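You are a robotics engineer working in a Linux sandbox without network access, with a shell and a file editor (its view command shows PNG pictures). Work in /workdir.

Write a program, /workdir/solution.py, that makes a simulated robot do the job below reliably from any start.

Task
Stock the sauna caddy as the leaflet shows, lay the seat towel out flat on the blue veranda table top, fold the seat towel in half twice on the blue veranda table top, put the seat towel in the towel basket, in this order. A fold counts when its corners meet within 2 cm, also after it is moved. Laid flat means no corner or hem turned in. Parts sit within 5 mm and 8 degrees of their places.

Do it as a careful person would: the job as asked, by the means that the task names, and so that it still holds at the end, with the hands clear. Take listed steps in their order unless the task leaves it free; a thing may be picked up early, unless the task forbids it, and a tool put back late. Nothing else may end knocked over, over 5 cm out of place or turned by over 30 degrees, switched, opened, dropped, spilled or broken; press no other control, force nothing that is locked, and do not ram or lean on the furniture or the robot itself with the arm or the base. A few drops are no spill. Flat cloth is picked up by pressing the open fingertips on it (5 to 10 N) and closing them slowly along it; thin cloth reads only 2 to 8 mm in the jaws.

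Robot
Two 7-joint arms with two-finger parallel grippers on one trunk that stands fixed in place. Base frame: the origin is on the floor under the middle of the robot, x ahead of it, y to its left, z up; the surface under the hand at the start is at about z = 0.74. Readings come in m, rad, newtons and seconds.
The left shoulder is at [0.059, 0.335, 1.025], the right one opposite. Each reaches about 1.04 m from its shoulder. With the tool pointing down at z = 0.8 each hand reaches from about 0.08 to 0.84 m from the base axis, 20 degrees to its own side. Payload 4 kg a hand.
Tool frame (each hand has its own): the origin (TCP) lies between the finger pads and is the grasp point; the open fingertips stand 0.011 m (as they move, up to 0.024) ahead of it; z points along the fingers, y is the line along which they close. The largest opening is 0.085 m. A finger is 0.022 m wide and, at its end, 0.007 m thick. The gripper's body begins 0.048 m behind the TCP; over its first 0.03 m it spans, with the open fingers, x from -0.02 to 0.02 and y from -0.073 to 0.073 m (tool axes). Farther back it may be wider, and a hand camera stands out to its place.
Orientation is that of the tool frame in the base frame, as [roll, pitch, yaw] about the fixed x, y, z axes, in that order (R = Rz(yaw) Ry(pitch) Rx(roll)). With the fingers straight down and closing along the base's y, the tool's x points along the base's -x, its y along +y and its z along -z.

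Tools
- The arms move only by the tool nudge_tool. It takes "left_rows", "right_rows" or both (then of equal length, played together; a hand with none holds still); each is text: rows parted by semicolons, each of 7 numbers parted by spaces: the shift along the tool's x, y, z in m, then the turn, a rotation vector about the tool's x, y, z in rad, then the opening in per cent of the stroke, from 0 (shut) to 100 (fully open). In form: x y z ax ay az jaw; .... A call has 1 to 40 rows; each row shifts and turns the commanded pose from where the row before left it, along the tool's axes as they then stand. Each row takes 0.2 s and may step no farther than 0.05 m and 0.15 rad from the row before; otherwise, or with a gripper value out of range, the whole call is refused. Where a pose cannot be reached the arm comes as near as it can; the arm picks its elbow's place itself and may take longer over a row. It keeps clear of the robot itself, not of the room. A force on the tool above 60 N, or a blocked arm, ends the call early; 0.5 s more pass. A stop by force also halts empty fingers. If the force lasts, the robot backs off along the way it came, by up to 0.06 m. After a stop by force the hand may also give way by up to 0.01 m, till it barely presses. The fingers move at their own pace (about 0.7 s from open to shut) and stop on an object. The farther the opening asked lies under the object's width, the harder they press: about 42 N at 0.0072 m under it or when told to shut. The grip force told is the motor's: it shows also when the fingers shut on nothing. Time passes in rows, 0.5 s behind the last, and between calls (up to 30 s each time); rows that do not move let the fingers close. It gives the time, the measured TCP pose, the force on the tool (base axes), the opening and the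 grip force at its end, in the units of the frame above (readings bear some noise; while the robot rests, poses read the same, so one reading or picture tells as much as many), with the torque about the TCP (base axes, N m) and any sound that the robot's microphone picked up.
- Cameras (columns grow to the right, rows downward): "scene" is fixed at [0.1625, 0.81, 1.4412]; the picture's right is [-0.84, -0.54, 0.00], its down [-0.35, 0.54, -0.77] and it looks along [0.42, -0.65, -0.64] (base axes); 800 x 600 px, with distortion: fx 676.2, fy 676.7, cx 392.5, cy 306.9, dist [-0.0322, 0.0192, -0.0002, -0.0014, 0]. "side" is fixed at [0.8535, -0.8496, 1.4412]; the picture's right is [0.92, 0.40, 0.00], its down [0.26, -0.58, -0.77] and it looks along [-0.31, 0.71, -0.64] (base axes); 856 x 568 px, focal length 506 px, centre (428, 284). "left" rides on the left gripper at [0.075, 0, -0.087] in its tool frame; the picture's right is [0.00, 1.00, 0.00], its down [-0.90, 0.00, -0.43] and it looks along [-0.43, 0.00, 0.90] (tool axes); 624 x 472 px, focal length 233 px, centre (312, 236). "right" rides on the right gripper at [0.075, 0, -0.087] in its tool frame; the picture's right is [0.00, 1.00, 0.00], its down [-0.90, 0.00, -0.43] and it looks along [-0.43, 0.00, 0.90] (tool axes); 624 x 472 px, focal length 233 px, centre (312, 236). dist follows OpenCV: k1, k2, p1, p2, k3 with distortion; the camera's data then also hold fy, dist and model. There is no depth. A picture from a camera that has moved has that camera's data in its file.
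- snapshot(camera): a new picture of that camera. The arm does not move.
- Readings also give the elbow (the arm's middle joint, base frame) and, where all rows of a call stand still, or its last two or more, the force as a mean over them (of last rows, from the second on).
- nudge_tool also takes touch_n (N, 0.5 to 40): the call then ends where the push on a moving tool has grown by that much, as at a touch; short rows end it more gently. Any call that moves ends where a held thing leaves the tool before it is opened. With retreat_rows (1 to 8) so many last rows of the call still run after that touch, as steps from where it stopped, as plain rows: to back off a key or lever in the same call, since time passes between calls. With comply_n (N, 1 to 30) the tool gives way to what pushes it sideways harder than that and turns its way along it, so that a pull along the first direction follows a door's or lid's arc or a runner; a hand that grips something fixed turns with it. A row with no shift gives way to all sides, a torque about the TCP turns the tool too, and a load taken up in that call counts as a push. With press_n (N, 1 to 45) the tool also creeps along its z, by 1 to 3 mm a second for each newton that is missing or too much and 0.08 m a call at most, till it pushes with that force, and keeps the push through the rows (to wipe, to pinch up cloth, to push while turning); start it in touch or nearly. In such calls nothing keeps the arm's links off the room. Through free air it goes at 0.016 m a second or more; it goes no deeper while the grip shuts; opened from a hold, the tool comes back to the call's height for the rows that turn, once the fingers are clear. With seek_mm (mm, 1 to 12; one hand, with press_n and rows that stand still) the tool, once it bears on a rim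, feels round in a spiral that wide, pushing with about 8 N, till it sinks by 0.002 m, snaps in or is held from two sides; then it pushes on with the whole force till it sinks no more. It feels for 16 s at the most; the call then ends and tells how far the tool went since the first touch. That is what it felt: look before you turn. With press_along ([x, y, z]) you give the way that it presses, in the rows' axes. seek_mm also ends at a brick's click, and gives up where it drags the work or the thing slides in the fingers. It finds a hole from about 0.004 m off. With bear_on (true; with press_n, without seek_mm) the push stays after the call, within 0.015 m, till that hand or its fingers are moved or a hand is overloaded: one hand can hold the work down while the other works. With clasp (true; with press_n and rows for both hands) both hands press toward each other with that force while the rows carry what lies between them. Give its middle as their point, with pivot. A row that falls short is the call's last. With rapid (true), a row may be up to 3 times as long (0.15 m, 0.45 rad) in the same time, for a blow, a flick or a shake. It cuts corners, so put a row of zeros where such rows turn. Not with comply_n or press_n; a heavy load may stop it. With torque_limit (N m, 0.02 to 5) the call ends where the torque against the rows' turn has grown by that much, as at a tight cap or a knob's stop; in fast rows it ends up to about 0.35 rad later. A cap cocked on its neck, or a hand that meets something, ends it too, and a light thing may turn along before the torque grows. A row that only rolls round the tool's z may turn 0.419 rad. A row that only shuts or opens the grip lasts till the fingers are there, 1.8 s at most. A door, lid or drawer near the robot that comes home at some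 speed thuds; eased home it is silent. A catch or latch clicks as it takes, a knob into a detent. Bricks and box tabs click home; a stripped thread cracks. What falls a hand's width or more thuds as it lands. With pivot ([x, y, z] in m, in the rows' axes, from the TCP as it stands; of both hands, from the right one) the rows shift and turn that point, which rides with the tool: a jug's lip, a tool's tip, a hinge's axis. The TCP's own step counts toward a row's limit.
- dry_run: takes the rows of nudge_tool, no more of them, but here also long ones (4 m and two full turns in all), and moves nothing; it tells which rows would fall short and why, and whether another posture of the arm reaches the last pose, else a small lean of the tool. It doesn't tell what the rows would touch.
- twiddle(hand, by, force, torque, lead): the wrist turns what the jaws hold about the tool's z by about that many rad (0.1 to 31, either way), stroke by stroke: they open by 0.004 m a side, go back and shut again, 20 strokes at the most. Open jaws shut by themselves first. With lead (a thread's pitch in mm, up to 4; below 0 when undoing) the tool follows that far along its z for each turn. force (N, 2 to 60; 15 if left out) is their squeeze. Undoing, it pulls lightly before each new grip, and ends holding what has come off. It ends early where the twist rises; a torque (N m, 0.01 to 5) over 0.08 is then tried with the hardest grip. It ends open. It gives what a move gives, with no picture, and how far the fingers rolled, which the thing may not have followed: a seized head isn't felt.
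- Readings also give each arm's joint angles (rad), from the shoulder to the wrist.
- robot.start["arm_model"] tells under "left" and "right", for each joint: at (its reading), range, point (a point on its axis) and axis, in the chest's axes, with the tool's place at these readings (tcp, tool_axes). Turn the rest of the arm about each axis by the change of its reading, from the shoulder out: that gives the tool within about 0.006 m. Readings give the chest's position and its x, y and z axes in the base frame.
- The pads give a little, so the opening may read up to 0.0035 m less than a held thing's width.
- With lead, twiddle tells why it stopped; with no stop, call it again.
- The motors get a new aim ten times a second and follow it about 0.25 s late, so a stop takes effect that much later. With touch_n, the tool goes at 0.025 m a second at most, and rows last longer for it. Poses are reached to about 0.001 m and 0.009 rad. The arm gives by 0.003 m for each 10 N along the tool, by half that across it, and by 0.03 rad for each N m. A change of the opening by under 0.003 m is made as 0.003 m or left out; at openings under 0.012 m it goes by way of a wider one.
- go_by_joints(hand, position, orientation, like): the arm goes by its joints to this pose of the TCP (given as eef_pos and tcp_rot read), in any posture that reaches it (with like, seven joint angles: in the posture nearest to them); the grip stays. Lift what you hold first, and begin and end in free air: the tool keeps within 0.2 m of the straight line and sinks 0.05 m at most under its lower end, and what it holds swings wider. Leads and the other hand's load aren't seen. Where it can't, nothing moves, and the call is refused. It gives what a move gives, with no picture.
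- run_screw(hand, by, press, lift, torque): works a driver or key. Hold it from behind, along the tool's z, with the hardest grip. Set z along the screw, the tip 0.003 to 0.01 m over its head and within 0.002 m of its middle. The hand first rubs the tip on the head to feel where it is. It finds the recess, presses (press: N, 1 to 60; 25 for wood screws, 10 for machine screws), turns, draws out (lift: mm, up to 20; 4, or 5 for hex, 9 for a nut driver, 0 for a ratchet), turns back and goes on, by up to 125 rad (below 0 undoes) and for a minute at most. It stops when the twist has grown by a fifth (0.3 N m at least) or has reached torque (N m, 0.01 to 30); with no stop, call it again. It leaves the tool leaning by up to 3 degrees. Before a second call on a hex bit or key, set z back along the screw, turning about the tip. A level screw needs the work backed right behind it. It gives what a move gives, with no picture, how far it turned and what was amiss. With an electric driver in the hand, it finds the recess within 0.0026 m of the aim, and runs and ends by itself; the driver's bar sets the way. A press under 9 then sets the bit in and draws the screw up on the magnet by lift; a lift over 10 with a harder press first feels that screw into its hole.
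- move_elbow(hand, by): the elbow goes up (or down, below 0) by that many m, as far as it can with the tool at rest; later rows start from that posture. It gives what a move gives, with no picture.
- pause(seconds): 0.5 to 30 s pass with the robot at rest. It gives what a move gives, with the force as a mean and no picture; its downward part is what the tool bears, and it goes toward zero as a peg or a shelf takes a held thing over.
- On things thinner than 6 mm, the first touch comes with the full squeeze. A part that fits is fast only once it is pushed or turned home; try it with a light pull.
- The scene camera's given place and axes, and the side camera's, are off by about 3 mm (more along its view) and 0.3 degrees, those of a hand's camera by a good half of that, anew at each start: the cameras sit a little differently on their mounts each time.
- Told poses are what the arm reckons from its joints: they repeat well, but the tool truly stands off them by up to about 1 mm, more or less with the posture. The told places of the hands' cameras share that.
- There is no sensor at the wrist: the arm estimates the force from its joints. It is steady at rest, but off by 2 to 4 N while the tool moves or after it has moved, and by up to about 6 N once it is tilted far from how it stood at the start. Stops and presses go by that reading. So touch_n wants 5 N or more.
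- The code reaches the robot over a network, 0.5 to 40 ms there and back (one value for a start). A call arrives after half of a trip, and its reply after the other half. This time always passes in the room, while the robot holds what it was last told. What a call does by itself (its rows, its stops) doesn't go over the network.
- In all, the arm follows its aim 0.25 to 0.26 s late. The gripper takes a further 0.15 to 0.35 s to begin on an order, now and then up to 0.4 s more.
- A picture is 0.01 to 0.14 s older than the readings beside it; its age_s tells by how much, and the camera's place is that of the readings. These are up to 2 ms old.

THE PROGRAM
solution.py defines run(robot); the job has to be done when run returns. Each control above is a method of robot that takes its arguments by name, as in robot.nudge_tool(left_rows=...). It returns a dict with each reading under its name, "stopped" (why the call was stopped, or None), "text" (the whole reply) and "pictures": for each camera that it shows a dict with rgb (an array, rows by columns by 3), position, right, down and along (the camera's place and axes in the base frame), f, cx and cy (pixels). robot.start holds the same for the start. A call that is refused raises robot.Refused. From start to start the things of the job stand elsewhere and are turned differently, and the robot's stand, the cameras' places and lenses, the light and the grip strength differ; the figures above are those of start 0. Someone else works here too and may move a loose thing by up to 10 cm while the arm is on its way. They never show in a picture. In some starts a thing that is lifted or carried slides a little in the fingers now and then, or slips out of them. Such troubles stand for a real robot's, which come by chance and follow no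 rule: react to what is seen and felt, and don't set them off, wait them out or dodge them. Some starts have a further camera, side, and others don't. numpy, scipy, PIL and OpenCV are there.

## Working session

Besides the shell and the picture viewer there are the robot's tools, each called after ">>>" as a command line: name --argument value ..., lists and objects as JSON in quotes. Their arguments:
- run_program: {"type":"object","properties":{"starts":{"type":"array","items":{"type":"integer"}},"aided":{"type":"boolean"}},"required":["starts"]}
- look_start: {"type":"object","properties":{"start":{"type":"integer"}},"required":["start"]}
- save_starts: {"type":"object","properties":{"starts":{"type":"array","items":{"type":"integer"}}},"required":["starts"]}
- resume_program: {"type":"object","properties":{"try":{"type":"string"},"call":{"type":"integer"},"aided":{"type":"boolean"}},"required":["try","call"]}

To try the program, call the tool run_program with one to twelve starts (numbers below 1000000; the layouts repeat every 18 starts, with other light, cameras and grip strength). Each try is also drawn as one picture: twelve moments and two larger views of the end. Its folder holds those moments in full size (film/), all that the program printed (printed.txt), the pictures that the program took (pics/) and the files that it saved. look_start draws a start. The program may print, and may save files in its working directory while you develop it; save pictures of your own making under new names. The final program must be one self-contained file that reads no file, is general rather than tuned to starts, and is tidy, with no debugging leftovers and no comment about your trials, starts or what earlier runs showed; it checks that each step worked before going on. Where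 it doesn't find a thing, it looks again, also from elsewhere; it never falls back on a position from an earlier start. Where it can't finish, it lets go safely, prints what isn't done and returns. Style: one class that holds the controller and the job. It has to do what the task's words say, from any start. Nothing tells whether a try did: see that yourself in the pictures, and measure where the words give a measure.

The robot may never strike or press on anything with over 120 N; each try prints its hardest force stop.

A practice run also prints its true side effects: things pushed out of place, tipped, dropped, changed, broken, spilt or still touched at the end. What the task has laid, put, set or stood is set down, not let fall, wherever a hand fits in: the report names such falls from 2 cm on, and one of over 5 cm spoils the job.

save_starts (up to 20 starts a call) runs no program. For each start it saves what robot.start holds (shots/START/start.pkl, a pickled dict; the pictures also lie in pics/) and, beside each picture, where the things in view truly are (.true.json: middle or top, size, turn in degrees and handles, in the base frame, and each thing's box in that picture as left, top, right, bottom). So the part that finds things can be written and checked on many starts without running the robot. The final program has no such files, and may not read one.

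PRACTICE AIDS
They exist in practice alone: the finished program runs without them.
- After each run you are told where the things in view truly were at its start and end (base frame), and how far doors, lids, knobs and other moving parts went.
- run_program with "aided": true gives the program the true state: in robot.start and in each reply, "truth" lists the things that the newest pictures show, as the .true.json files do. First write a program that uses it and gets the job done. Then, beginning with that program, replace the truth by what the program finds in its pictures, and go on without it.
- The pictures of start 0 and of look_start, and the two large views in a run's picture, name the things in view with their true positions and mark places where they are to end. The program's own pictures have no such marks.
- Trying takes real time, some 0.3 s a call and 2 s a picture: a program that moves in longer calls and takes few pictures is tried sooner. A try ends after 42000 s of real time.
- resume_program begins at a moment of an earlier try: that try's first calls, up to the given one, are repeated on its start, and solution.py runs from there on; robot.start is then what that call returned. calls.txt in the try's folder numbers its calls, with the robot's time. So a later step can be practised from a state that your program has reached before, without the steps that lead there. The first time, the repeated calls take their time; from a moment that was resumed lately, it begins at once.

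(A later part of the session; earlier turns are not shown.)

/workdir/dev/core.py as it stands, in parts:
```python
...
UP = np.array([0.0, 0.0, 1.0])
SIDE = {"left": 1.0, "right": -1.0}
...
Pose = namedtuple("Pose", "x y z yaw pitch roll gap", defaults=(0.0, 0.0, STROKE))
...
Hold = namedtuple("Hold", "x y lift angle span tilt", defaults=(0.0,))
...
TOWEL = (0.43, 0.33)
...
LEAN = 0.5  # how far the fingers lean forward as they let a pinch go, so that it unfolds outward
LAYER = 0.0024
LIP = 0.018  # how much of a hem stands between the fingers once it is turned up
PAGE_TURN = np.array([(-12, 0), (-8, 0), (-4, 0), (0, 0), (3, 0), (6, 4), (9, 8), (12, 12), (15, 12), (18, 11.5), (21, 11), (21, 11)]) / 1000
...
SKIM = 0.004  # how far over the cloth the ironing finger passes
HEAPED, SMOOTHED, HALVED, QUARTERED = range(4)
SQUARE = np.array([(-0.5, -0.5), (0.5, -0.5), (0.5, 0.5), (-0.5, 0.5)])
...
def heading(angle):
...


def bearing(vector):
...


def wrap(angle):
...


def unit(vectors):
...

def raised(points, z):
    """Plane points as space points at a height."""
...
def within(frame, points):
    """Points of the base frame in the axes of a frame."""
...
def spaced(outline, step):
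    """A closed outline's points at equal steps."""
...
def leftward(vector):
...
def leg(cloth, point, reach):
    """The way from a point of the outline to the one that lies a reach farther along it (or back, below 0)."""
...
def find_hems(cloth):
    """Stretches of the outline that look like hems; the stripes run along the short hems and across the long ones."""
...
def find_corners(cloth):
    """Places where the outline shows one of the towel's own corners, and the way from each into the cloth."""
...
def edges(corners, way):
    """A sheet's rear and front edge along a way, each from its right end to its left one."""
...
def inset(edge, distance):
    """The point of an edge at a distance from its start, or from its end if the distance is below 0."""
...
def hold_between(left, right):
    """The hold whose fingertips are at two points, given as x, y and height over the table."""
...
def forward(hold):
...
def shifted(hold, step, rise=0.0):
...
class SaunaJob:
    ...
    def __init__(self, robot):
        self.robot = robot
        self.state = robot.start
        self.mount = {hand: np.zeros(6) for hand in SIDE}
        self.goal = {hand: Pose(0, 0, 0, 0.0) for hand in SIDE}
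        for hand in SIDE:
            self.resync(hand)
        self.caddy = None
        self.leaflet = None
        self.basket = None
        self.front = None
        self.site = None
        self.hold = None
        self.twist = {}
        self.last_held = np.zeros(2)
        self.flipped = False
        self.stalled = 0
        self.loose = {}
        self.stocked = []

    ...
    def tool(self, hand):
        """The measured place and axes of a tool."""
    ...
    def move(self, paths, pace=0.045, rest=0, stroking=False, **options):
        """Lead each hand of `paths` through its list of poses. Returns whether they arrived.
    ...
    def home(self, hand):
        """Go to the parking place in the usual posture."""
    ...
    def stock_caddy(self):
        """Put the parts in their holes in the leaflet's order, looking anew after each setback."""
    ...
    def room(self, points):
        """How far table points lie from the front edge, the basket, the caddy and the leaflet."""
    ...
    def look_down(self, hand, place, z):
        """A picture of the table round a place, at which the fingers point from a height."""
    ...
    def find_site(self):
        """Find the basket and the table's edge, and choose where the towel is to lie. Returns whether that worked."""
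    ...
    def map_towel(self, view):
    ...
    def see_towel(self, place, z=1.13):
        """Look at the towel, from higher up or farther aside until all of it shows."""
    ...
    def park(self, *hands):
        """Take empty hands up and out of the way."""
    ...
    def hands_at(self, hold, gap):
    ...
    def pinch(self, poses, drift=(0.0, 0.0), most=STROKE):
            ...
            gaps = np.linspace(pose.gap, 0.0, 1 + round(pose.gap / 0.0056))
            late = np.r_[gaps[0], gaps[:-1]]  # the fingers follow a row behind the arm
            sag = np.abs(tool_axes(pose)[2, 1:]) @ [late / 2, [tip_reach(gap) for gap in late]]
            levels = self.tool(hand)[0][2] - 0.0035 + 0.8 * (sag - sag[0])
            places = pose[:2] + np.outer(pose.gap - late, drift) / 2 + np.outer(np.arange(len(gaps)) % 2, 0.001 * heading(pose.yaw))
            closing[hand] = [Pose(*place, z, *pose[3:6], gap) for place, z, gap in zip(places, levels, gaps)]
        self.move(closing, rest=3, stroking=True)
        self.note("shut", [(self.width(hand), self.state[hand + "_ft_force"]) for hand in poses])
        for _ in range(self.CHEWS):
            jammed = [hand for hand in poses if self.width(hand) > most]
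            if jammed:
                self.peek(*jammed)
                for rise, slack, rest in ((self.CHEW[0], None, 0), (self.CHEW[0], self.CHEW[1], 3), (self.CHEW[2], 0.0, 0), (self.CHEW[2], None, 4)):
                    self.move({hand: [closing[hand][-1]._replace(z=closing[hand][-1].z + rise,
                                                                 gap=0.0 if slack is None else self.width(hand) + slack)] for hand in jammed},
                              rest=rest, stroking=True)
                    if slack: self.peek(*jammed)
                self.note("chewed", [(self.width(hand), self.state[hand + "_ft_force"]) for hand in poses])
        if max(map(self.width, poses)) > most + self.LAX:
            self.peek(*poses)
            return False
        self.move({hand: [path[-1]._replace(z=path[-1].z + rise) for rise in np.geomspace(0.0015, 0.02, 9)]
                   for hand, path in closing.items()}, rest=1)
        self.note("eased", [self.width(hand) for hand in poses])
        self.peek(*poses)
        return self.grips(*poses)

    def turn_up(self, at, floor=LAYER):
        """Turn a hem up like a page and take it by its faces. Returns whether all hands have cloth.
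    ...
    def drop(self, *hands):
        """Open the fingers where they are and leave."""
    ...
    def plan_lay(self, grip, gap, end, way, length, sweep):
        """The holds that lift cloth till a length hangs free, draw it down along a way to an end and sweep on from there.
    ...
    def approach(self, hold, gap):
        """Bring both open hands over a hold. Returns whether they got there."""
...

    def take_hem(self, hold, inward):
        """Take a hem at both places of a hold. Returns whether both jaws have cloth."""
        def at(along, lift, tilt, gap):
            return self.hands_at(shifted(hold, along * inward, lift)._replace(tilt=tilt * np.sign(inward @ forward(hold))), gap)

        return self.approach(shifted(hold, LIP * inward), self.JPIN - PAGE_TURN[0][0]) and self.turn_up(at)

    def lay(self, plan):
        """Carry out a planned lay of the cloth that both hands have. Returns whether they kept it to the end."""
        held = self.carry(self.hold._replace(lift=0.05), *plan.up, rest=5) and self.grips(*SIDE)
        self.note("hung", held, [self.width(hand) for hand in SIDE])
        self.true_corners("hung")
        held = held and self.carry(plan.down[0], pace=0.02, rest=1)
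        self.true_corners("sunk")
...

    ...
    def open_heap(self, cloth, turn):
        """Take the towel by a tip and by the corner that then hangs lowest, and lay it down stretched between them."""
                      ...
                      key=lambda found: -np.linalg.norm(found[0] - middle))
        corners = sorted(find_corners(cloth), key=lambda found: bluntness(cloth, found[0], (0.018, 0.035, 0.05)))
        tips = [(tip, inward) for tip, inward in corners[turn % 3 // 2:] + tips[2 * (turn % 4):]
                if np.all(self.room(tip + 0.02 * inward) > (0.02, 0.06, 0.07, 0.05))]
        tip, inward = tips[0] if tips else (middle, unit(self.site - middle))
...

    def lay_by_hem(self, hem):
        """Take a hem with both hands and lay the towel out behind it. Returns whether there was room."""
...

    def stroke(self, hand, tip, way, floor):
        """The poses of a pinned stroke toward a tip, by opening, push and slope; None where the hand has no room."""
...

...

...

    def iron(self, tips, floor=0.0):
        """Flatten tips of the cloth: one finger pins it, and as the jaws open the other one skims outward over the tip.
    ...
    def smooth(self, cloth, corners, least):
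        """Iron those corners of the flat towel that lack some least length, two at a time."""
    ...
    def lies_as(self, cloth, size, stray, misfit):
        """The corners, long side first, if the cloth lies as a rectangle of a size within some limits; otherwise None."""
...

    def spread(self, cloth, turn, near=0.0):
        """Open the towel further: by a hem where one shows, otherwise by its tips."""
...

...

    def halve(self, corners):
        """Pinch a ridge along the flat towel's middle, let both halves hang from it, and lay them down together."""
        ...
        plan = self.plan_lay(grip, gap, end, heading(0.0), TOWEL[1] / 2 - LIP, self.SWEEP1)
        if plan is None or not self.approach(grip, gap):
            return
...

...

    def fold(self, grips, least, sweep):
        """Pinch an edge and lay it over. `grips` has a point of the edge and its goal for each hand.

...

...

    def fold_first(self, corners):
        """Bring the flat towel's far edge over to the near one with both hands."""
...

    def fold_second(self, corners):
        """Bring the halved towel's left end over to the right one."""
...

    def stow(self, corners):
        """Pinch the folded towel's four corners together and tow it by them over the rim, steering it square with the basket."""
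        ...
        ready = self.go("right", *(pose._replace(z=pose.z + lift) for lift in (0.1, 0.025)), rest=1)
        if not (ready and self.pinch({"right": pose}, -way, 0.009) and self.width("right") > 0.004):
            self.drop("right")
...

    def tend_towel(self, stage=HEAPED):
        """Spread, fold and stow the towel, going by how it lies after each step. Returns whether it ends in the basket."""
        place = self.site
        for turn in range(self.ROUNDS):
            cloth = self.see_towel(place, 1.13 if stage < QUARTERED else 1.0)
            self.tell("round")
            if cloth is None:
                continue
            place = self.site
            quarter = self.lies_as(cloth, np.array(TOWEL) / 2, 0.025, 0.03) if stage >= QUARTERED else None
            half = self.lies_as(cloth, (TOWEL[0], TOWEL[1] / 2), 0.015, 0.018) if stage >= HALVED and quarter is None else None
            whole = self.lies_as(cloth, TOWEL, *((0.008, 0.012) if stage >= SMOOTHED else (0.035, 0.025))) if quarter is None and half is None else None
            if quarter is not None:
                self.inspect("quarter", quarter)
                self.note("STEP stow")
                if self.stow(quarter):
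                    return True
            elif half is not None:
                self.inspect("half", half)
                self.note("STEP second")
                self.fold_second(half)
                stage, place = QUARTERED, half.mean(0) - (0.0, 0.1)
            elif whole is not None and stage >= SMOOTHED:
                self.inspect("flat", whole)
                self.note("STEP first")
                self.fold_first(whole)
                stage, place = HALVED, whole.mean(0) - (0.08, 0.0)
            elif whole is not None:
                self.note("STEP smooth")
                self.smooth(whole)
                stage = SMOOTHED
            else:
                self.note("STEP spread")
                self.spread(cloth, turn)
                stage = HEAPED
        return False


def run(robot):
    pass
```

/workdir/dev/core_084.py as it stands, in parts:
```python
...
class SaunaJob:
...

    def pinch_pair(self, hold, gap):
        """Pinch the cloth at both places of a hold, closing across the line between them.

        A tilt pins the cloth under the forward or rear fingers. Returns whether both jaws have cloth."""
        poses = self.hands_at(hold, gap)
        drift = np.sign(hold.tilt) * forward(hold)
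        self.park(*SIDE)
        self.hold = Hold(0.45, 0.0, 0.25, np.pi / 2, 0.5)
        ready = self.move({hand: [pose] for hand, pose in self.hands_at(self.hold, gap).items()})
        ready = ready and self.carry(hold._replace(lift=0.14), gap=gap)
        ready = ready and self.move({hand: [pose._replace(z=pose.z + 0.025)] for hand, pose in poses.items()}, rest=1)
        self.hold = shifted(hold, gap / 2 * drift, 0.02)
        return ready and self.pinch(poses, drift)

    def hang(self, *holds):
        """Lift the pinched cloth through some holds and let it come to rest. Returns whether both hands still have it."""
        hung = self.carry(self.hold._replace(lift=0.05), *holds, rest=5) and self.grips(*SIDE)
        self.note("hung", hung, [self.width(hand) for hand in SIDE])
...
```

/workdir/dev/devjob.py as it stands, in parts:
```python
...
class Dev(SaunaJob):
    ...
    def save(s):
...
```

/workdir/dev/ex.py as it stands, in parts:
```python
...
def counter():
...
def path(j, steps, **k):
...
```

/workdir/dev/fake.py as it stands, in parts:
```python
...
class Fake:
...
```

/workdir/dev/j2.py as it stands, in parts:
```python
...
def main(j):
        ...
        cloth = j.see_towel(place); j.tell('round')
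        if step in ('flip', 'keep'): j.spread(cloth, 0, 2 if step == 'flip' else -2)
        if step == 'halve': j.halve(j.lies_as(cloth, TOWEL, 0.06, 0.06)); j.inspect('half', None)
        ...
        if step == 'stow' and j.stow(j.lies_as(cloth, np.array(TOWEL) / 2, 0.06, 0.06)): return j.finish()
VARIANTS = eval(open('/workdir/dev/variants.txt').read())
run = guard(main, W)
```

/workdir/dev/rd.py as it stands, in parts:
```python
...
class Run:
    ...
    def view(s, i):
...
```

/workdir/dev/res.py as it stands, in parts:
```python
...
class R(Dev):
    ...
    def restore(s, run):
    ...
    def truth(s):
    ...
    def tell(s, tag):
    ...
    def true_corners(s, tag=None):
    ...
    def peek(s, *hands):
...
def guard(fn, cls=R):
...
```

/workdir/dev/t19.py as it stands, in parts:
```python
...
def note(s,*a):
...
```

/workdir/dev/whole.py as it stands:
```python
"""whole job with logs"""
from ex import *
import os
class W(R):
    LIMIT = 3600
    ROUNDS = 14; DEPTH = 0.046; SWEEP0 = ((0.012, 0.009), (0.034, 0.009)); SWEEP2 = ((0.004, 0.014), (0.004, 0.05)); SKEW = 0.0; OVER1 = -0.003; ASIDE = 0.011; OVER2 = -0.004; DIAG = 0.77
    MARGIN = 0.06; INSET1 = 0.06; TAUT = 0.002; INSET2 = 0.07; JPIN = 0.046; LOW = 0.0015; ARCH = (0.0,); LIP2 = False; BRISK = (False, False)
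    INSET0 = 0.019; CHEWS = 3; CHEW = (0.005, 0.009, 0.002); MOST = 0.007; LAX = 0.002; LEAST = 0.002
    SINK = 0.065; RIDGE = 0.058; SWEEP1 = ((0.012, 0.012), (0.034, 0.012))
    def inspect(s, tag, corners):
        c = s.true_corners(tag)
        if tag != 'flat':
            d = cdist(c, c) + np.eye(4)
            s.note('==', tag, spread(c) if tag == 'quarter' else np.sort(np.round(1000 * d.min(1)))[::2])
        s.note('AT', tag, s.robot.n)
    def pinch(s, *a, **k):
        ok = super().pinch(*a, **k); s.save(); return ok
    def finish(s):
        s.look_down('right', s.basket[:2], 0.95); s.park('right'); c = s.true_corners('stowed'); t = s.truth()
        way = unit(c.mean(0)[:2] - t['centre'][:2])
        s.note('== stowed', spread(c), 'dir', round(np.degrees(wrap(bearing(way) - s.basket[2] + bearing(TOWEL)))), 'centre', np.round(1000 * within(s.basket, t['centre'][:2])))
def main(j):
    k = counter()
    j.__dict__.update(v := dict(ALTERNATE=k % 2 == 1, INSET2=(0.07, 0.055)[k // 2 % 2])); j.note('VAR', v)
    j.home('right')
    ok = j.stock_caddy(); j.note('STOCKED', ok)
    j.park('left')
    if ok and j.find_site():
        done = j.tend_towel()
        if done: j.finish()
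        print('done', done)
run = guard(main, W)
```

```bash
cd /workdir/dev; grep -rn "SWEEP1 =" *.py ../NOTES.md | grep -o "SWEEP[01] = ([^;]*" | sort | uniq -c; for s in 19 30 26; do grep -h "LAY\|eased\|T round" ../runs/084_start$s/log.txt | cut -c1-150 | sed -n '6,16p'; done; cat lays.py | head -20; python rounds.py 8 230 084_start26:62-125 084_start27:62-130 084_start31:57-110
```

```text
      1 SWEEP1 = ((0.012, 0.012), (0.034, 0.012))
[192 v50 t314 r971] LAY corners keep [0. 1.] 0.43
[200 v50 t339 r1052] eased [0.0024, 0.0024]
[212 v55 t362 r1169] T round open 0.85 top 0.771 [[0.655, 0.157, 0.741], [0.653, -0.263, 0.741], [0.325, -0.239, 0.749], [0.426, 0.103, 0.742]]
[212 v55 t362 r1170] LAY gently flip [-1.  0.] 0.33
[220 v55 t383 r1241] eased [0.0024, 0.0024]
[233 v60 t401 r1327] T round open 0.99 top 0.751 [[0.38, 0.157, 0.748], [0.372, -0.272, 0.741], [0.706, -0.281, 0.741], [0.707, 0.151, 0.749]]
[257 v69 t440 r1439] T round open 1.0 top 0.75 [[0.38, 0.158, 0.749], [0.371, -0.272, 0.741], [0.706, -0.282, 0.741], [0.707, 0.152, 0.749]]
[264 v69 t457 r1506] eased [0.0024, 0.0024]
[289 v78 t484 r1662] T round open 0.51 top 0.756 [[0.372, 0.157, 0.745], [0.368, -0.27, 0.741], [0.37, -0.276, 0.748], [0.36, 0.146, 0.742]]
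[300 v80 t503 r1729] T round open 0.5 top 0.762 [[0.379, 0.155, 0.741], [0.369, -0.268, 0.741], [0.371, -0.275, 0.748], [0.364, 0.144, 0.741]]
[311 v82 t524 r1799] T round open 0.51 top 0.762 [[0.38, 0.153, 0.741], [0.369, -0.268, 0.741], [0.371, -0.275, 0.748], [0.366, 0.144, 0.741]]
[184 v48 t292 r673] eased [0.0017, 0.0025]
[196 v53 t315 r770] T round open 0.92 top 0.765 [[0.607, 0.216, 0.748], [0.534, -0.199, 0.765], [0.234, -0.157, 0.741], [0.279, 0.233, 0.741]]
[196 v53 t315 r770] LAY gently flip [-1.  0.] 0.33
[204 v53 t335 r846] eased [0.0025, 0.0025]
[217 v58 t353 r944] T round open 0.9 top 0.757 [[0.335, 0.219, 0.75], [0.317, -0.207, 0.755], [0.585, -0.235, 0.746], [0.61, 0.187, 0.754]]
[217 v58 t353 r944] LAY gently keep [1. 0.] 0.33
[225 v58 t373 r1013] eased [0.0025, 0.0025]
[237 v63 t392 r1110] T round open 0.99 top 0.756 [[0.268, 0.237, 0.744], [0.273, -0.196, 0.741], [0.606, -0.193, 0.741], [0.6, 0.221, 0.756]]
[261 v72 t430 r1218] T round open 0.99 top 0.754 [[0.269, 0.238, 0.741], [0.273, -0.196, 0.741], [0.607, -0.196, 0.741], [0.602, 0.225, 0.754]]
[268 v72 t446 r1281] eased [0.0025, 0.0025]
[293 v81 t475 r1427] T round open 0.51 top 0.756 [[0.246, 0.236, 0.742], [0.262, -0.194, 0.741], [0.256, -0.193, 0.743], [0.256, 0.216, 0.743]]
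[200 v51 t329 r1199] T round open 0.51 top 0.775 [[0.543, 0.262, 0.762], [0.407, -0.137, 0.741], [0.578, -0.202, 0.741], [0.446, 0.167, 0.741]]
[205 v51 t343 r1245] eased [0.0025]
[215 v53 t371 r1429] eased [0.0031]
[228 v57 t397 r1578] T round open 0.57 top 0.777 [[0.352, 0.115, 0.742], [0.602, -0.219, 0.741], [0.472, 0.013, 0.742], [0.552, 0.269, 0.744]]
[228 v57 t397 r1578] LAY corners flip [1. 0.] 0.33
[236 v57 t416 r1647] eased [0.0025, 0.0025]
[248 v62 t434 r1745] T round open 0.87 top 0.756 [[0.608, 0.228, 0.75], [0.612, -0.196, 0.744], [0.326, -0.195, 0.744], [0.333, 0.239, 0.741]]
[248 v62 t434 r1745] LAY gently flip [1. 0.] 0.33
[256 v62 t454 r1824] eased [0.0025, 0.0025]
[269 v67 t473 r1923] T round open 0.97 top 0.762 [[0.304, 0.223, 0.744], [0.357, -0.187, 0.741], [0.646, -0.193, 0.756], [0.632, 0.233, 0.755]]
[293 v76 t511 r2035] T round open 0.98 top 0.754 [[0.289, 0.183, 0.744], [0.326, -0.225, 0.741], [0.627, -0.235, 0.746], [0.619, 0.194, 0.752]]
"""per lay: how the free corners hung and how they came to lie"""
import re,glob,sys,numpy as np
for d in sorted(glob.glob('/workdir/runs/'+sys.argv[1]), key=lambda d:int(d.split('start')[1])):
    L=open(d+'/log.txt').read().split('\n')
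    for i,l in enumerate(L):
        m=re.search(r'v(\d+) .* LAY (\w)\w+ (\w)\w+ \[\s*(\S+)\s+(\S+)\] (\S+)',l)
        if not m or m[2]!='g': continue
        way=np.array([float(m[4]),float(m[5])]); drop=float(m[6])*1000+2
        j=next((k for k in range(i,len(L)) if 'T round' in L[k]),None)
        hung=[x for x in L[i:j] if 'C hung' in x]; eased=[x for x in L[i:j] if 'eased' in x]
        if not hung or j is None: continue
        h=np.array(eval(re.search(r'\[\[.*\]\]',hung[0])[0])); o=np.argsort(h[:,2]); free,held=sorted(o[:2]),sorted(o[2:])
        a=np.array(eval(re.search(r'\[\[.*\]\]',L[j])[0]))*1000; b=re.search(r'open (\S+)',[x for x in L[:i] if 'T round' in x][-1])[1]
        pair={f:min(held,key=lambda k:np.linalg.norm(a[k,:2]-a[f,:2])) for f in free}
        print(d.split('start')[1],'v'+m[1],m[3].upper()+('s' if drop>400 else '+' if way[0]>0 else '-'),b,'->',re.search(r'open (\S+)',L[j])[1],'w',re.search(r'eased (.*)',eased[0])[1],'free',[int(f) for f in free],
              'fwd',np.round((h[free,:2]-h[held,:2].mean(0))@way).astype(int),'z',h[free,2],'short',[round(drop-np.linalg.norm(a[pair[f],:2]-a[f,:2])) for f in free],'zf',np.round(a[free,2]-741).astype(int),'zh',np.round(a[held,2]-741).astype(int))
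```

View /workdir/v/a.png

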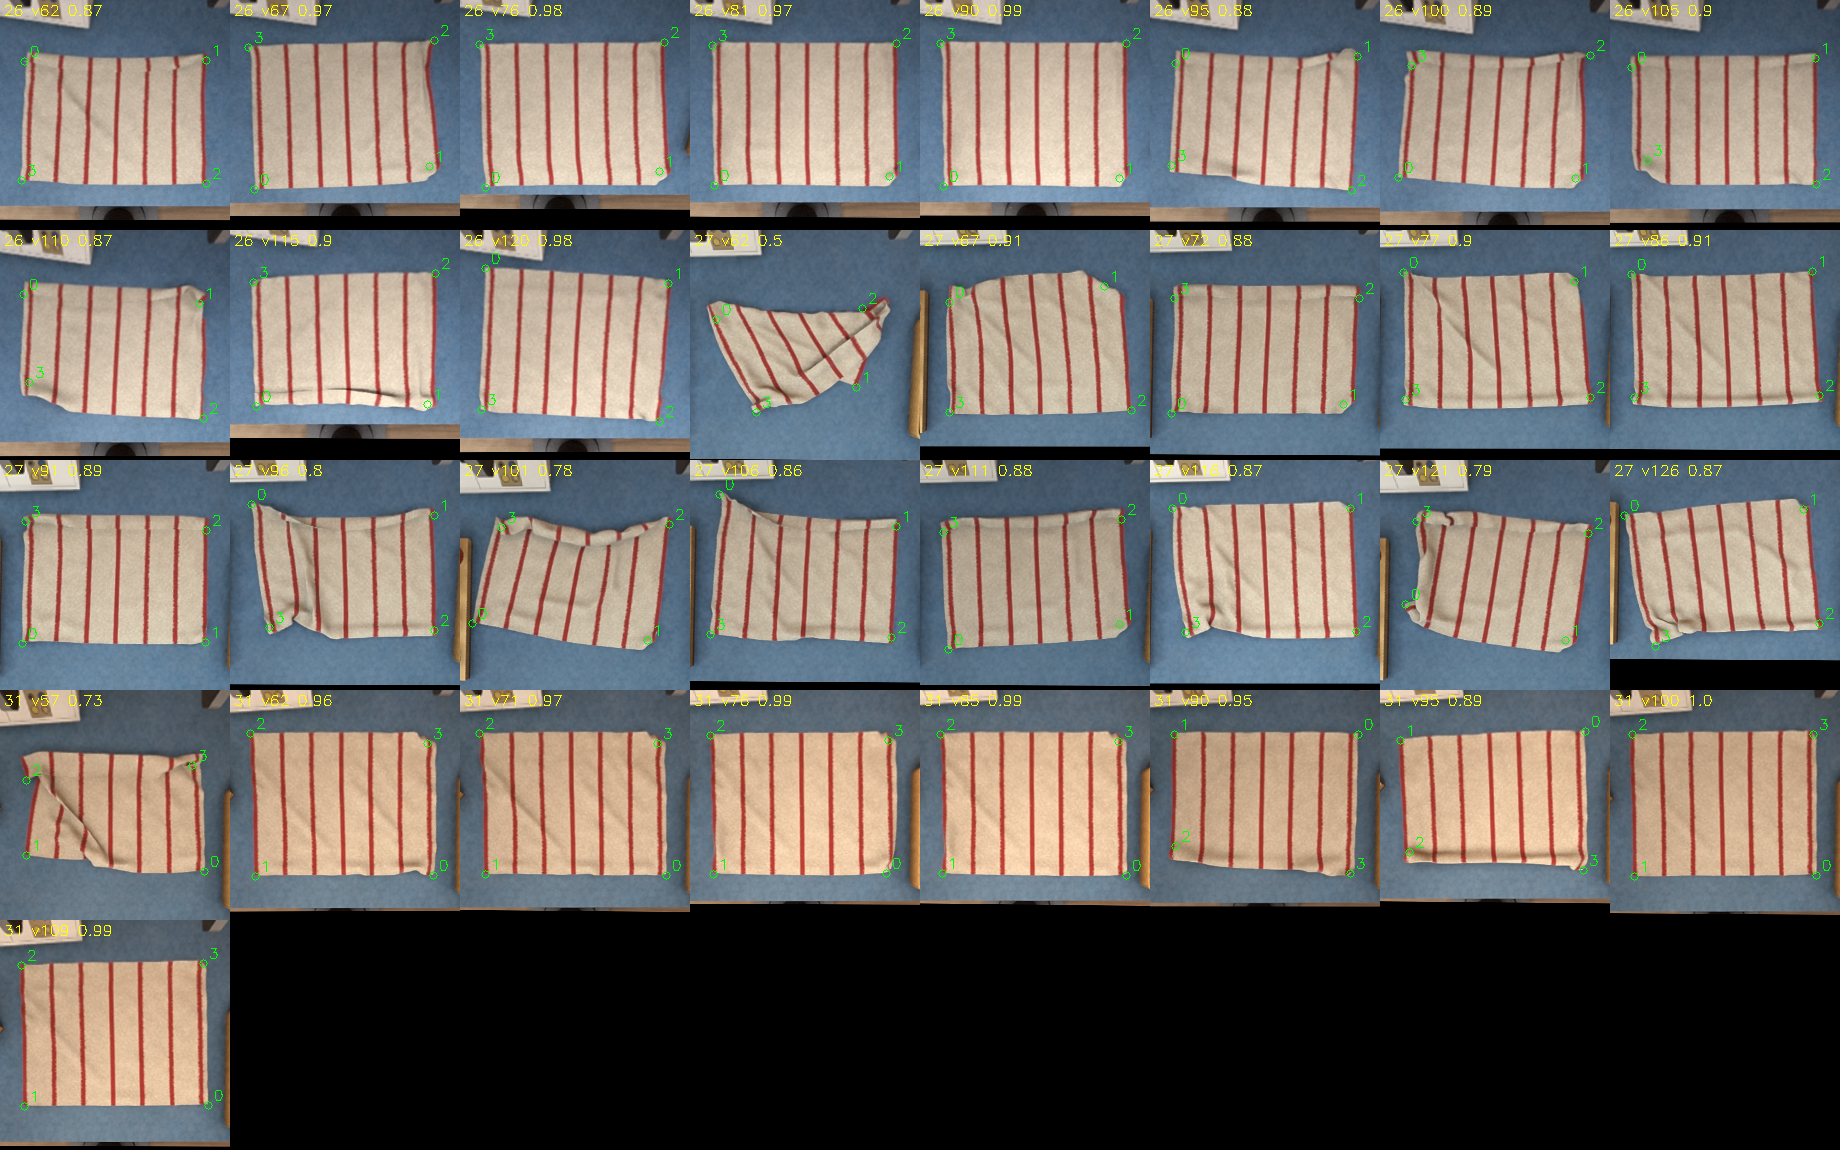

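```bash
cd /workdir/dev; head -c 600 ../runs/084_start30/calls.txt; echo; sed -n '228,236p' ../runs/084_start30/calls.txt | cut -c1-400; ls ../runs/084_start30; for s in 18 19 21 23 25 26 27 30 31 33 35; do python - <<E
import re,numpy as np
L=open('/workdir/runs/084_start$s/log.txt').read()
i=L.index('T round'); c=np.array(eval(re.search(r'(\[\[.*\]\])',L[i:])[1]))
t=re.search(r'touch (\w+) \[(.*?)\]',L[i:]); p=np.array(t[2].split(),float)
k=re.search(r'T kite.*?(\[\[.*\]\])',L[i:]); 
print($s,t[1],np.round(p[:2]-c[:,:2].mean(0),3),np.round(1000*np.linalg.norm(c[:,:2]-p[:2],axis=1)), re.findall(r'span (\d\.\d\d)',L)[:3])
E
done
```

```text
1 1.3 s nudge_tool
2 3.2 s go_by_joints
3 4.0 s nudge_tool
4 6.5 s go_by_joints
5 8.0 s nudge_tool
6 8.0 s snapshot
7 9.8 s nudge_tool
8 9.8 s snapshot
9 11.7 s nudge_tool
10 11.7 s snapshot
11 13.5 s nudge_tool
12 13.5 s snapshot
13 16.0 s nudge_tool
14 16.1 s snapshot
15 21.2 s nudge_tool
16 21.2 s snapshot
17 24.8 s nudge_tool
18 24.8 s snapshot
19 28.3 s nudge_tool
20 28.4 s snapshot
21 40.1 s nudge_tool
22 40.1 s snapshot
23 40.9 s nudge_tool
24 43.8 s nudge_tool
25 45.8 s nudge_tool
26 47.1 s nudge_tool
27 49.6 s nudge_tool
28 49.6 s snapshot
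29 50.8 s nudge_tool
30 50.9 s snapshot
31 52
228 378.1 s nudge_tool
229 378.2 s snapshot
230 382.5 s nudge_tool
231 382.5 s snapshot
232 382.5 s snapshot
233 383.9 s nudge_tool
234 386.9 s nudge_tool
235 390.2 s nudge_tool
236 392.5 s nudge_tool
calls.txt
film
film.png
log.txt
pics
printed.txt
solution.py
views.pkl
18 left [0.086 0.099] [ 56. 142. 245. 172.] ['0.41', '0.40', '0.39']
19 left [0.086 0.102] [ 56. 145. 248. 172.] ['0.33', '0.47']
21 left [-0.064  0.031] [120. 166. 149.  26.] ['0.35', '0.39', '0.28']
23 left [0.089 0.1  ] [ 60. 142. 248. 176.] ['0.40']
25 right [-0.018 -0.135] [246. 138.  26. 197.] ['0.38']
26 left [0.082 0.1  ] [ 52. 143. 244. 168.] ['0.35', '0.39', '0.46']
27 left [0.086 0.101] [ 56. 144. 247. 172.] ['0.35', '0.46']
30 right [-0.021 -0.152] [262. 151.  40. 212.] ['0.48']
31 left [-0.062  0.032] [117. 164. 148.  27.] ['0.33', '0.33', '0.36']
33 left [0.091 0.1  ] [ 61. 143. 249. 177.] ['0.41']
35 right [-0.023 -0.146] [257. 149.  33. 206.] ['0.40']
```

```bash
cd /workdir/dev; python - <<'E'
s=open('core.py').read()
# chew in one call
a=s.index('        for _ in range(self.CHEWS):'); b=s.index('        if max(map(self.width, poses)) > most + self.LAX')
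s=s[:a]+'''        for _ in range(self.CHEWS):
            if max(map(self.width, poses)) > most:
                self.peek(*poses)
                self.move({hand: [Pose(*(self.tool(hand)[0] + rise * UP), *pose[3:6], (self.width(hand) + self.CHEW[1]) * loose)
                                  for rise, loose in [(self.CHEW[0], 0)] + [(self.CHEW[0], 1)] * 4 + [(0.0, 1), (0.0, 0)]]
                           for hand, pose in poses.items()}, rest=4, stroking=True)
                self.note("chewed", [(self.width(hand), self.state[hand + "_ft_force"]) for hand in poses])
'''+s[b:]
# hem grips
a=s.index('    def take_hem(self'); b=s.index('    def lay(self, plan)')
s=s[:a]+'''    def pinch_pair(self, hold, gap):
        """Pinch the cloth at both places of a hold, whose tilt pins it under the forward or the rear fingers.

        Returns whether both jaws have cloth."""
        poses, drift = self.hands_at(hold, gap), np.sign(hold.tilt) * forward(hold)
        ready = self.approach(hold, gap) and self.move({hand: [pose._replace(z=pose.z + 0.025)] for hand, pose in poses.items()}, rest=1)
        self.hold = shifted(self.hold, gap / 2 * drift)
        return ready and self.pinch(poses, drift, 0.009)

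    def peel(self, hold, inward):
        """Take the upper layer of an edge at both places of a hold. Returns whether both jaws have cloth."""
        def at(along, lift, tilt, gap):
            return self.hands_at(shifted(hold, along * inward, lift)._replace(tilt=tilt * np.sign(inward @ forward(hold))), gap)

        return self.approach(shifted(hold, LIP * inward), self.JPIN - PAGE_TURN[0][0]) and self.turn_up(at, 2 * LAYER)

'''+s[b:]
a=s.index('    def lay_by_hem(self'); b=s.index('    def stroke(self')
s=s[:a]+'''    def lay_by_hem(self, cloth, hem, kind):
        """Take a hem with both hands and lay the towel out behind it. Returns whether there was room to try.

        The hands keep away from the corners, which would stay creased, except from sharp ones, where the layers meet."""
        line, depth, gap = hem.line, self.DEPTH, self.DEPTH + 0.012
        inward = leftward(line[-1] - line[0])
        ends = [spaced(way, 0.016 if unit(leg(cloth, way[0], 0.07)) @ unit(leg(cloth, way[0], -0.07)) > 0.35 else self.MARGIN)[1]
                for way in (line, line[::-1])]
        right, left = sorted(ends, key=lambda end: end[1] + 0.4 * end[0] * (line[0, 1] + line[-1, 1]) / 2)
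        edge = hold_between(*raised([left, right], 0.0))
        facing = np.sign(inward @ forward(edge))
        grip = shifted(edge, (depth - gap / 2) * facing * forward(edge))._replace(tilt=0.05 * facing)
        angle = np.pi / 2 if kind != "side" else 0.0 if left[0] > right[0] else np.pi
        way = heading(angle + np.pi / 2 if kind == "side" else np.pi * (kind == "near"))
        ahead = np.sign(way @ heading(angle - np.pi / 2))
        for short in depth + np.array([0.0, 0.02, 0.04]):
            end = Hold(*(self.site + (hem.drop / 2 - short) * way), 0.01, angle, grip.span, LEAN * ahead)
            plan = self.plan_lay(grip, gap, end, way, hem.drop - depth + 0.015, self.SWEEP0)
            if plan is not None:
                self.note("LAY", kind, "flip" if ahead * facing > 0 else "keep", way.round(), hem.drop, round(grip.span, 3))
                self.last_lay = kind
                if self.peel(edge, facing * forward(edge)) if kind == "peel" else self.pinch_pair(grip, gap):
                    self.lay(plan)
                else:
                    self.drop(*SIDE)
                return True
        return False

'''+s[b:]
a=s.index('    def spread(self'); b=s.index('    def halve(self')
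s=s[:a]+'''    def choose_lay(self, cloth, corners):
        """The kind of lay that best mends a towel which lies nearly flat.

        A lay opens what is turned up at the trailing hem; what is tucked under has to pass over the table's edge."""
        near, far = (cdist(edge, cloth.outline).min(1).max() > self.CUT for edge in edges(corners, heading(0.0)))
        length, width = (np.linalg.norm(np.diff(edges(corners, heading(angle)), axis=1), axis=-1).min() for angle in (0.0, np.pi / 2))
        if self.last_lay in ("flip", "peel") and (far or width < TOWEL[1] - 0.01):
            return "near"
        if length < TOWEL[0] - 0.012:
            return "flip" if self.last_lay == "side" and width > TOWEL[1] - 0.01 and not near else "far" if self.last_lay == "side" else "side"
        if self.last_lay != "far" and (near or not far and self.last_lay != "near"):
            return "far"
        return "near" if self.last_lay == "far" and width < TOWEL[1] - 0.01 else "flip"

    def spread(self, cloth, turn, wish):
        """Open the towel further: by a hem where one shows, if possible with the kind of lay wished for, otherwise by its tips."""
        options = []
        for hem in find_hems(cloth) if self.stalled < 3 else []:
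            far = leftward(hem.line[-1] - hem.line[0])[0] < 0
            for kind in ["side"] if hem.drop == TOWEL[0] else ["far"] if far else ["peel"] if wish == "peel" else ["near", "flip"]:
                options.append((hem.merit + (kind == wish) + 0.15 * (kind == "far") - 0.1 * (kind == "flip") - 0.2 * (kind == self.last_lay), hem, kind))
        options.sort(key=lambda option: -option[0])
        self.note("hems", wish, [(np.round(hem.line[[0, -1]], 3).tolist(), round(float(merit), 2), kind) for merit, hem, kind in options[:3]])
        if any(self.lay_by_hem(cloth, hem, kind) for _, hem, kind in options[:10]):
            self.stalled = self.stalled + 1 if cloth.area < 0.75 * np.prod(TOWEL) else 0
        else:
            self.stalled, self.last_lay = 0, None
            self.open_heap(cloth, turn)

'''+s[b:]
a=s.index('        if plan is None or not self.approach(grip, gap):'); b=s.index('    def fold(self, grips')
s=s[:a]+'''        if plan is not None and self.pinch_pair(grip, gap):
            self.lay(plan)
        else:
            self.drop(*SIDE)

'''+s[b:]
a=s.index('    def fold_first(self'); b=s.index('    def fold_second(self')
s=s[:a]+s[b:]
a=s.index('    def fold_second(self'); b=s.index('    def stow(self')
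s=s[:a]+'''    def fold_second(self, corners, attempt):
        """Bring the halved towel's left end over to the right one; each attempt takes it at another place."""
        moving, goal = edges(corners, heading(-np.pi / 2))
        way, along = unit(goal.mean(0) - moving.mean(0)), self.INSET2 + (0.0, -0.015, 0.012)[attempt % 3]
        grips = {"left": (inset(moving, along), inset(goal, along) + self.ASIDE * leftward(way) + self.OVER2 * way)}
        if self.fold(grips, self.LEAST if attempt < 2 else 0.002, self.SWEEP2):
            self.iron({"left": (goal[0], unit(way - self.DIAG * leftward(way)), 0.0)}, 2 * LAYER)
        self.park(*SIDE)

'''+s[b:]
s=s.replace('self.pinch({"right": pose}, -way, 0.009)','self.pinch({"right": pose}, -way, self.MOST)')
a=s.index('    def tend_towel(self'); b=s.index('def run(robot)')
s=s[:a]+'''    def tend_towel(self, stage=HEAPED):
        """Spread, fold and stow the towel, going by how it lies after each step. Returns whether it ends in the basket."""
        place, attempt = self.site, 0
        for turn in range(self.ROUNDS):
            cloth = self.see_towel(place, 1.13 if stage < QUARTERED else 1.0)
            self.tell("round")
            place = self.site
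            if cloth is None:
                continue
            quarter = self.lies_as(cloth, np.array(TOWEL) / 2, 0.02, 0.025) if stage >= QUARTERED else None
            half = self.lies_as(cloth, (TOWEL[0], TOWEL[1] / 2), 0.014, 0.016) if stage >= HALVED and quarter is None else None
            whole = self.lies_as(cloth, TOWEL, 0.07, 0.05) if quarter is None and half is None else None
            cut = cdist(whole, cloth.outline).min(1).max() if whole is not None else 1.0
            if quarter is not None and (stage < STOWED or attempt < 3):
                attempt, stage = attempt * (stage == STOWED) + 1, STOWED
                self.inspect("quarter", quarter)
                self.note("STEP stow")
                if self.stow(quarter):
                    return True
                place = quarter.mean(0)
            elif half is not None and (stage < QUARTERED or attempt < 3):
                attempt, stage = (attempt + 1) * (stage == QUARTERED), QUARTERED
                self.inspect("half", half)
                self.note("STEP second")
                self.fold_second(half, attempt)
                place = half.mean(0) - (0.0, 0.1)
            elif stage < SMOOTHED and 0.006 < cut < 0.045 and self.lies_as(cloth, TOWEL, 0.045, 0.014) is not None:
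                self.note("STEP smooth", cut)
                self.smooth(cloth, whole, 0.006)
                stage = SMOOTHED
            elif cut < self.CUT and self.lies_as(cloth, TOWEL, self.CUT + 0.001, 0.012) is not None:
                self.inspect("flat", whole)
                self.note("STEP first")
                self.halve(whole)
                stage, place = HALVED, self.site - (0.06, 0.0)
            else:
                self.note("STEP spread")
                folded = stage >= HALVED and 0.45 < cloth.area / np.prod(TOWEL) < 0.7
                self.spread(cloth, turn, "peel" if folded else None if whole is None else self.choose_lay(cloth, whole))
                stage = HEAPED
        return False


'''+s[b:]
s=s.replace("HEAPED, SMOOTHED, HALVED, QUARTERED = range(4)","HEAPED, SMOOTHED, HALVED, QUARTERED, STOWED = range(5)")
s=s.replace("        self.last_held = np.zeros(2)\n        self.flipped = False\n","        self.last_lay = None\n")
old=s[s.index("        corners = sorted(find_corners(cloth), key=lambda found: bluntness"):s.index("                if np.all(self.room(tip + 0.02 * inward)")]
s=s.replace(old,"        tips = [(tip, inward) for tip, inward in tips[2 * (turn % 4):]\n")
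open('core.py','w').write(s)
open('whole.py','w').write('''"""whole job with logs"""
from ex import *
import os
class W(R):
    LIMIT = 3600
    ROUNDS = 16; DEPTH = 0.046; SWEEP0 = ((0.004, 0.01), (0.05, 0.008)); SWEEP1 = ((0.012, 0.012), (0.034, 0.012)); SWEEP2 = ((0.004, 0.014), (0.004, 0.05))
    ASIDE = 0.006; OVER2 = -0.004; DIAG = 0.77; MARGIN = 0.06; INSET2 = 0.07; JPIN = 0.046; LOW = 0.0015; ARCH = (0.0,)
    INSET0 = 0.019; CHEWS = 3; CHEW = (0.005, 0.009); MOST = 0.007; LAX = 0.002; LEAST = 0.0036; SINK = 0.065; RIDGE = 0.058; CUT = 0.01
    def closeup(s, hand, tip):
        s.look_down(hand, np.array(tip[:2]), 0.84)
    def inspect(s, tag, corners):
        c = s.true_corners(tag)
        if tag != 'flat':
            d = cdist(c, c) + np.eye(4)
            s.note('==', tag, spread(c) if tag == 'quarter' else np.sort(np.round(1000 * d.min(1)))[::2])
        s.note('AT', tag, s.robot.n)
        if tag == 'quarter' and corners is not None: s.closeup('left', corners[np.argmin(corners.sum(1))] + 0.02); s.park('left')
    def pinch(s, *a, **k):
        ok = super().pinch(*a, **k); s.save(); return ok
    def finish(s):
        s.look_down('right', s.basket[:2], 0.95); c = s.true_corners('stowed'); t = s.truth()
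        s.closeup('right', s.basket[:2] + 0.1 * heading(s.basket[2] - bearing(TOWEL))); s.park('right')
        way = unit(c.mean(0)[:2] - t['centre'][:2])
        s.note('== stowed', spread(c), 'dir', round(np.degrees(wrap(bearing(way) - s.basket[2] + bearing(TOWEL)))), 'centre', np.round(1000 * within(s.basket, t['centre'][:2])))
def main(j):
    k = counter()
    j.__dict__.update(v := dict(MARGIN=(0.06, 0.07)[k % 2])); j.note('VAR', v)
    j.home('right')
    ok = j.stock_caddy(); j.note('STOCKED', ok)
    j.park('left')
    if ok and j.find_site():
        done = j.tend_towel()
        if done: j.finish()
        print('done', done)
run = guard(main, W)
''')
j=open('j2.py').read()
j=j[:j.index("        if step in ('flip'")]+'''        if step in ('flip', 'far', 'near', 'side', 'peel'): j.spread(cloth, 0, step)
        if step == 'halve': j.halve(j.lies_as(cloth, TOWEL, 0.06, 0.06)); j.inspect('half', None)
        if step == 'smooth': j.smooth(cloth, j.lies_as(cloth, TOWEL, 0.06, 0.06), 0.0)
        if step == 'second': j.fold_second(j.lies_as(cloth, (TOWEL[0], TOWEL[1] / 2), 0.06, 0.06), 0); j.inspect('quarter', None)
        if step == 'stow' and j.stow(j.lies_as(cloth, np.array(TOWEL) / 2, 0.06, 0.06)): return j.finish()
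        if step == 'tend' and j.tend_towel(v.get('STAGE', 0)): return j.finish()
'''+j[j.index('VARIANTS = eval'):]
open('j2.py','w').write(j)
t=open('story.py').read()
t=t.replace('''        elif m:=re.search(r'\\] hems \\[\\]',l): out.append('heap')''','''        elif m:=re.search(r'\\] hems \\w+ \\[\\]',l): out.append('heap')
        elif m:=re.search(r'\\] LAY (\\w+) ',l): out.append(m[1])
        elif m:=re.search(r'\\] (shut|chewed) \\[\\((\\S+?),',l): out.append(m[1][0]+str(round(1000*float(m[2]),1))) if any(k in ''.join(out[-4:]) for k in ('SECOND','STOW')) else 0
        elif m:=re.search(r'\\] eased \\[(\\S+?)\\]',l): out.append('e'+str(round(1000*float(m[1]),1))) if any(k in ''.join(out[-6:]) for k in ('SECOND','STOW')) else 0''')
open('story.py','w').write(t)
E
cat > /tmp/fk3.py <<'E'
import sys,os; sys.path.insert(0,'/workdir/dev'); os.chdir('/tmp')
from fake import *
import res, whole, re
res.R.true_corners=lambda s,*a: np.array([[324,-54,741],[326,-56,756],[653,-54,760],[660,-50,747]])/1000
res.R.save=lambda s:None
for name in sys.argv[1:]:
    r=Run(name); log=open(r.d+'/log.txt').read(); views=[int(i) for i in re.findall(r'v(\d+) .* T round',log)]; it=iter(views)
    j=whole.W(Fake()); j.restore(name); j.ROUNDS=len(views)
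    def see(p,z=1):
        i=next(it); j.note('VIEW',i); return j.map_towel(r.view(i))
    j.see_towel=see; j.closeup=lambda *a:None
    try: j.tend_towel()
    except Exception: import traceback; traceback.print_exc()
    print(name,' '.join(m[0] or m[1] or m[2] or m[3] for m in re.findall(r'(?:VIEW (\d+))|(?:STEP (smooth|first|second|stow))|(?:LAY (\w+ \w+))|(no room)',open('log.txt').read())),flush=True)
os._exit(0)
E
timeout 560 python /tmp/fk3.py 084_start19 084_start26 084_start31 084_start25 084_start21 084_start30 084_start35 084_start18
```

```text
084_start19 42 50 no room no room no room side keep 55 far keep 60 first 69 first 78 second 80 second 82 second 84 second 86 peel flip 88 far keep 90 far keep 92 94 far keep
084_start26 42 51 57 near keep 62 flip flip 67 smooth 76 far keep 81 smooth 90 flip flip 95 far keep 100 no room no room no room no room no room no room no room no room no room no room no room no room no room no room no room no room no room no room near keep 105 far keep 110 near keep 115 flip flip 120 smooth
084_start31 42 52 near keep 57 far keep 62 smooth 71 flip flip 76 smooth 85 near keep 90 far keep 95 near keep 100 smooth 109 first 118 second 120 second 125 stow
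084_start25 42 48 no room no room no room 53 side keep 62 smooth 67 near keep 76 smooth 81 flip flip 90 smooth 95 near keep 104 smooth 109 flip flip 118 near keep 123 flip flip 128 near keep
084_start21 42 51 53 65 side keep 70 far keep 79 side keep 84 far keep 89 smooth 98 first 107 peel flip 110 far keep 115 near keep 120 smooth 129 first
084_start30 42 48 side keep 53 flip flip 58 near keep 63 smooth 72 first 81 second 86 stow
084_start35 42 50 side keep 55 far keep 60 smooth 69 first 78 second 83 stow
084_start18 42 48 no room no room no room no room no room side keep 53 no room no room no room no room no room no room no room no room no room no room no room no room 59 near keep 62 no room no room no room flip flip 65 near keep 68 75 side keep 80 far keep 85 near keep 90 smooth 99 far keep 104 smooth 113 first
```

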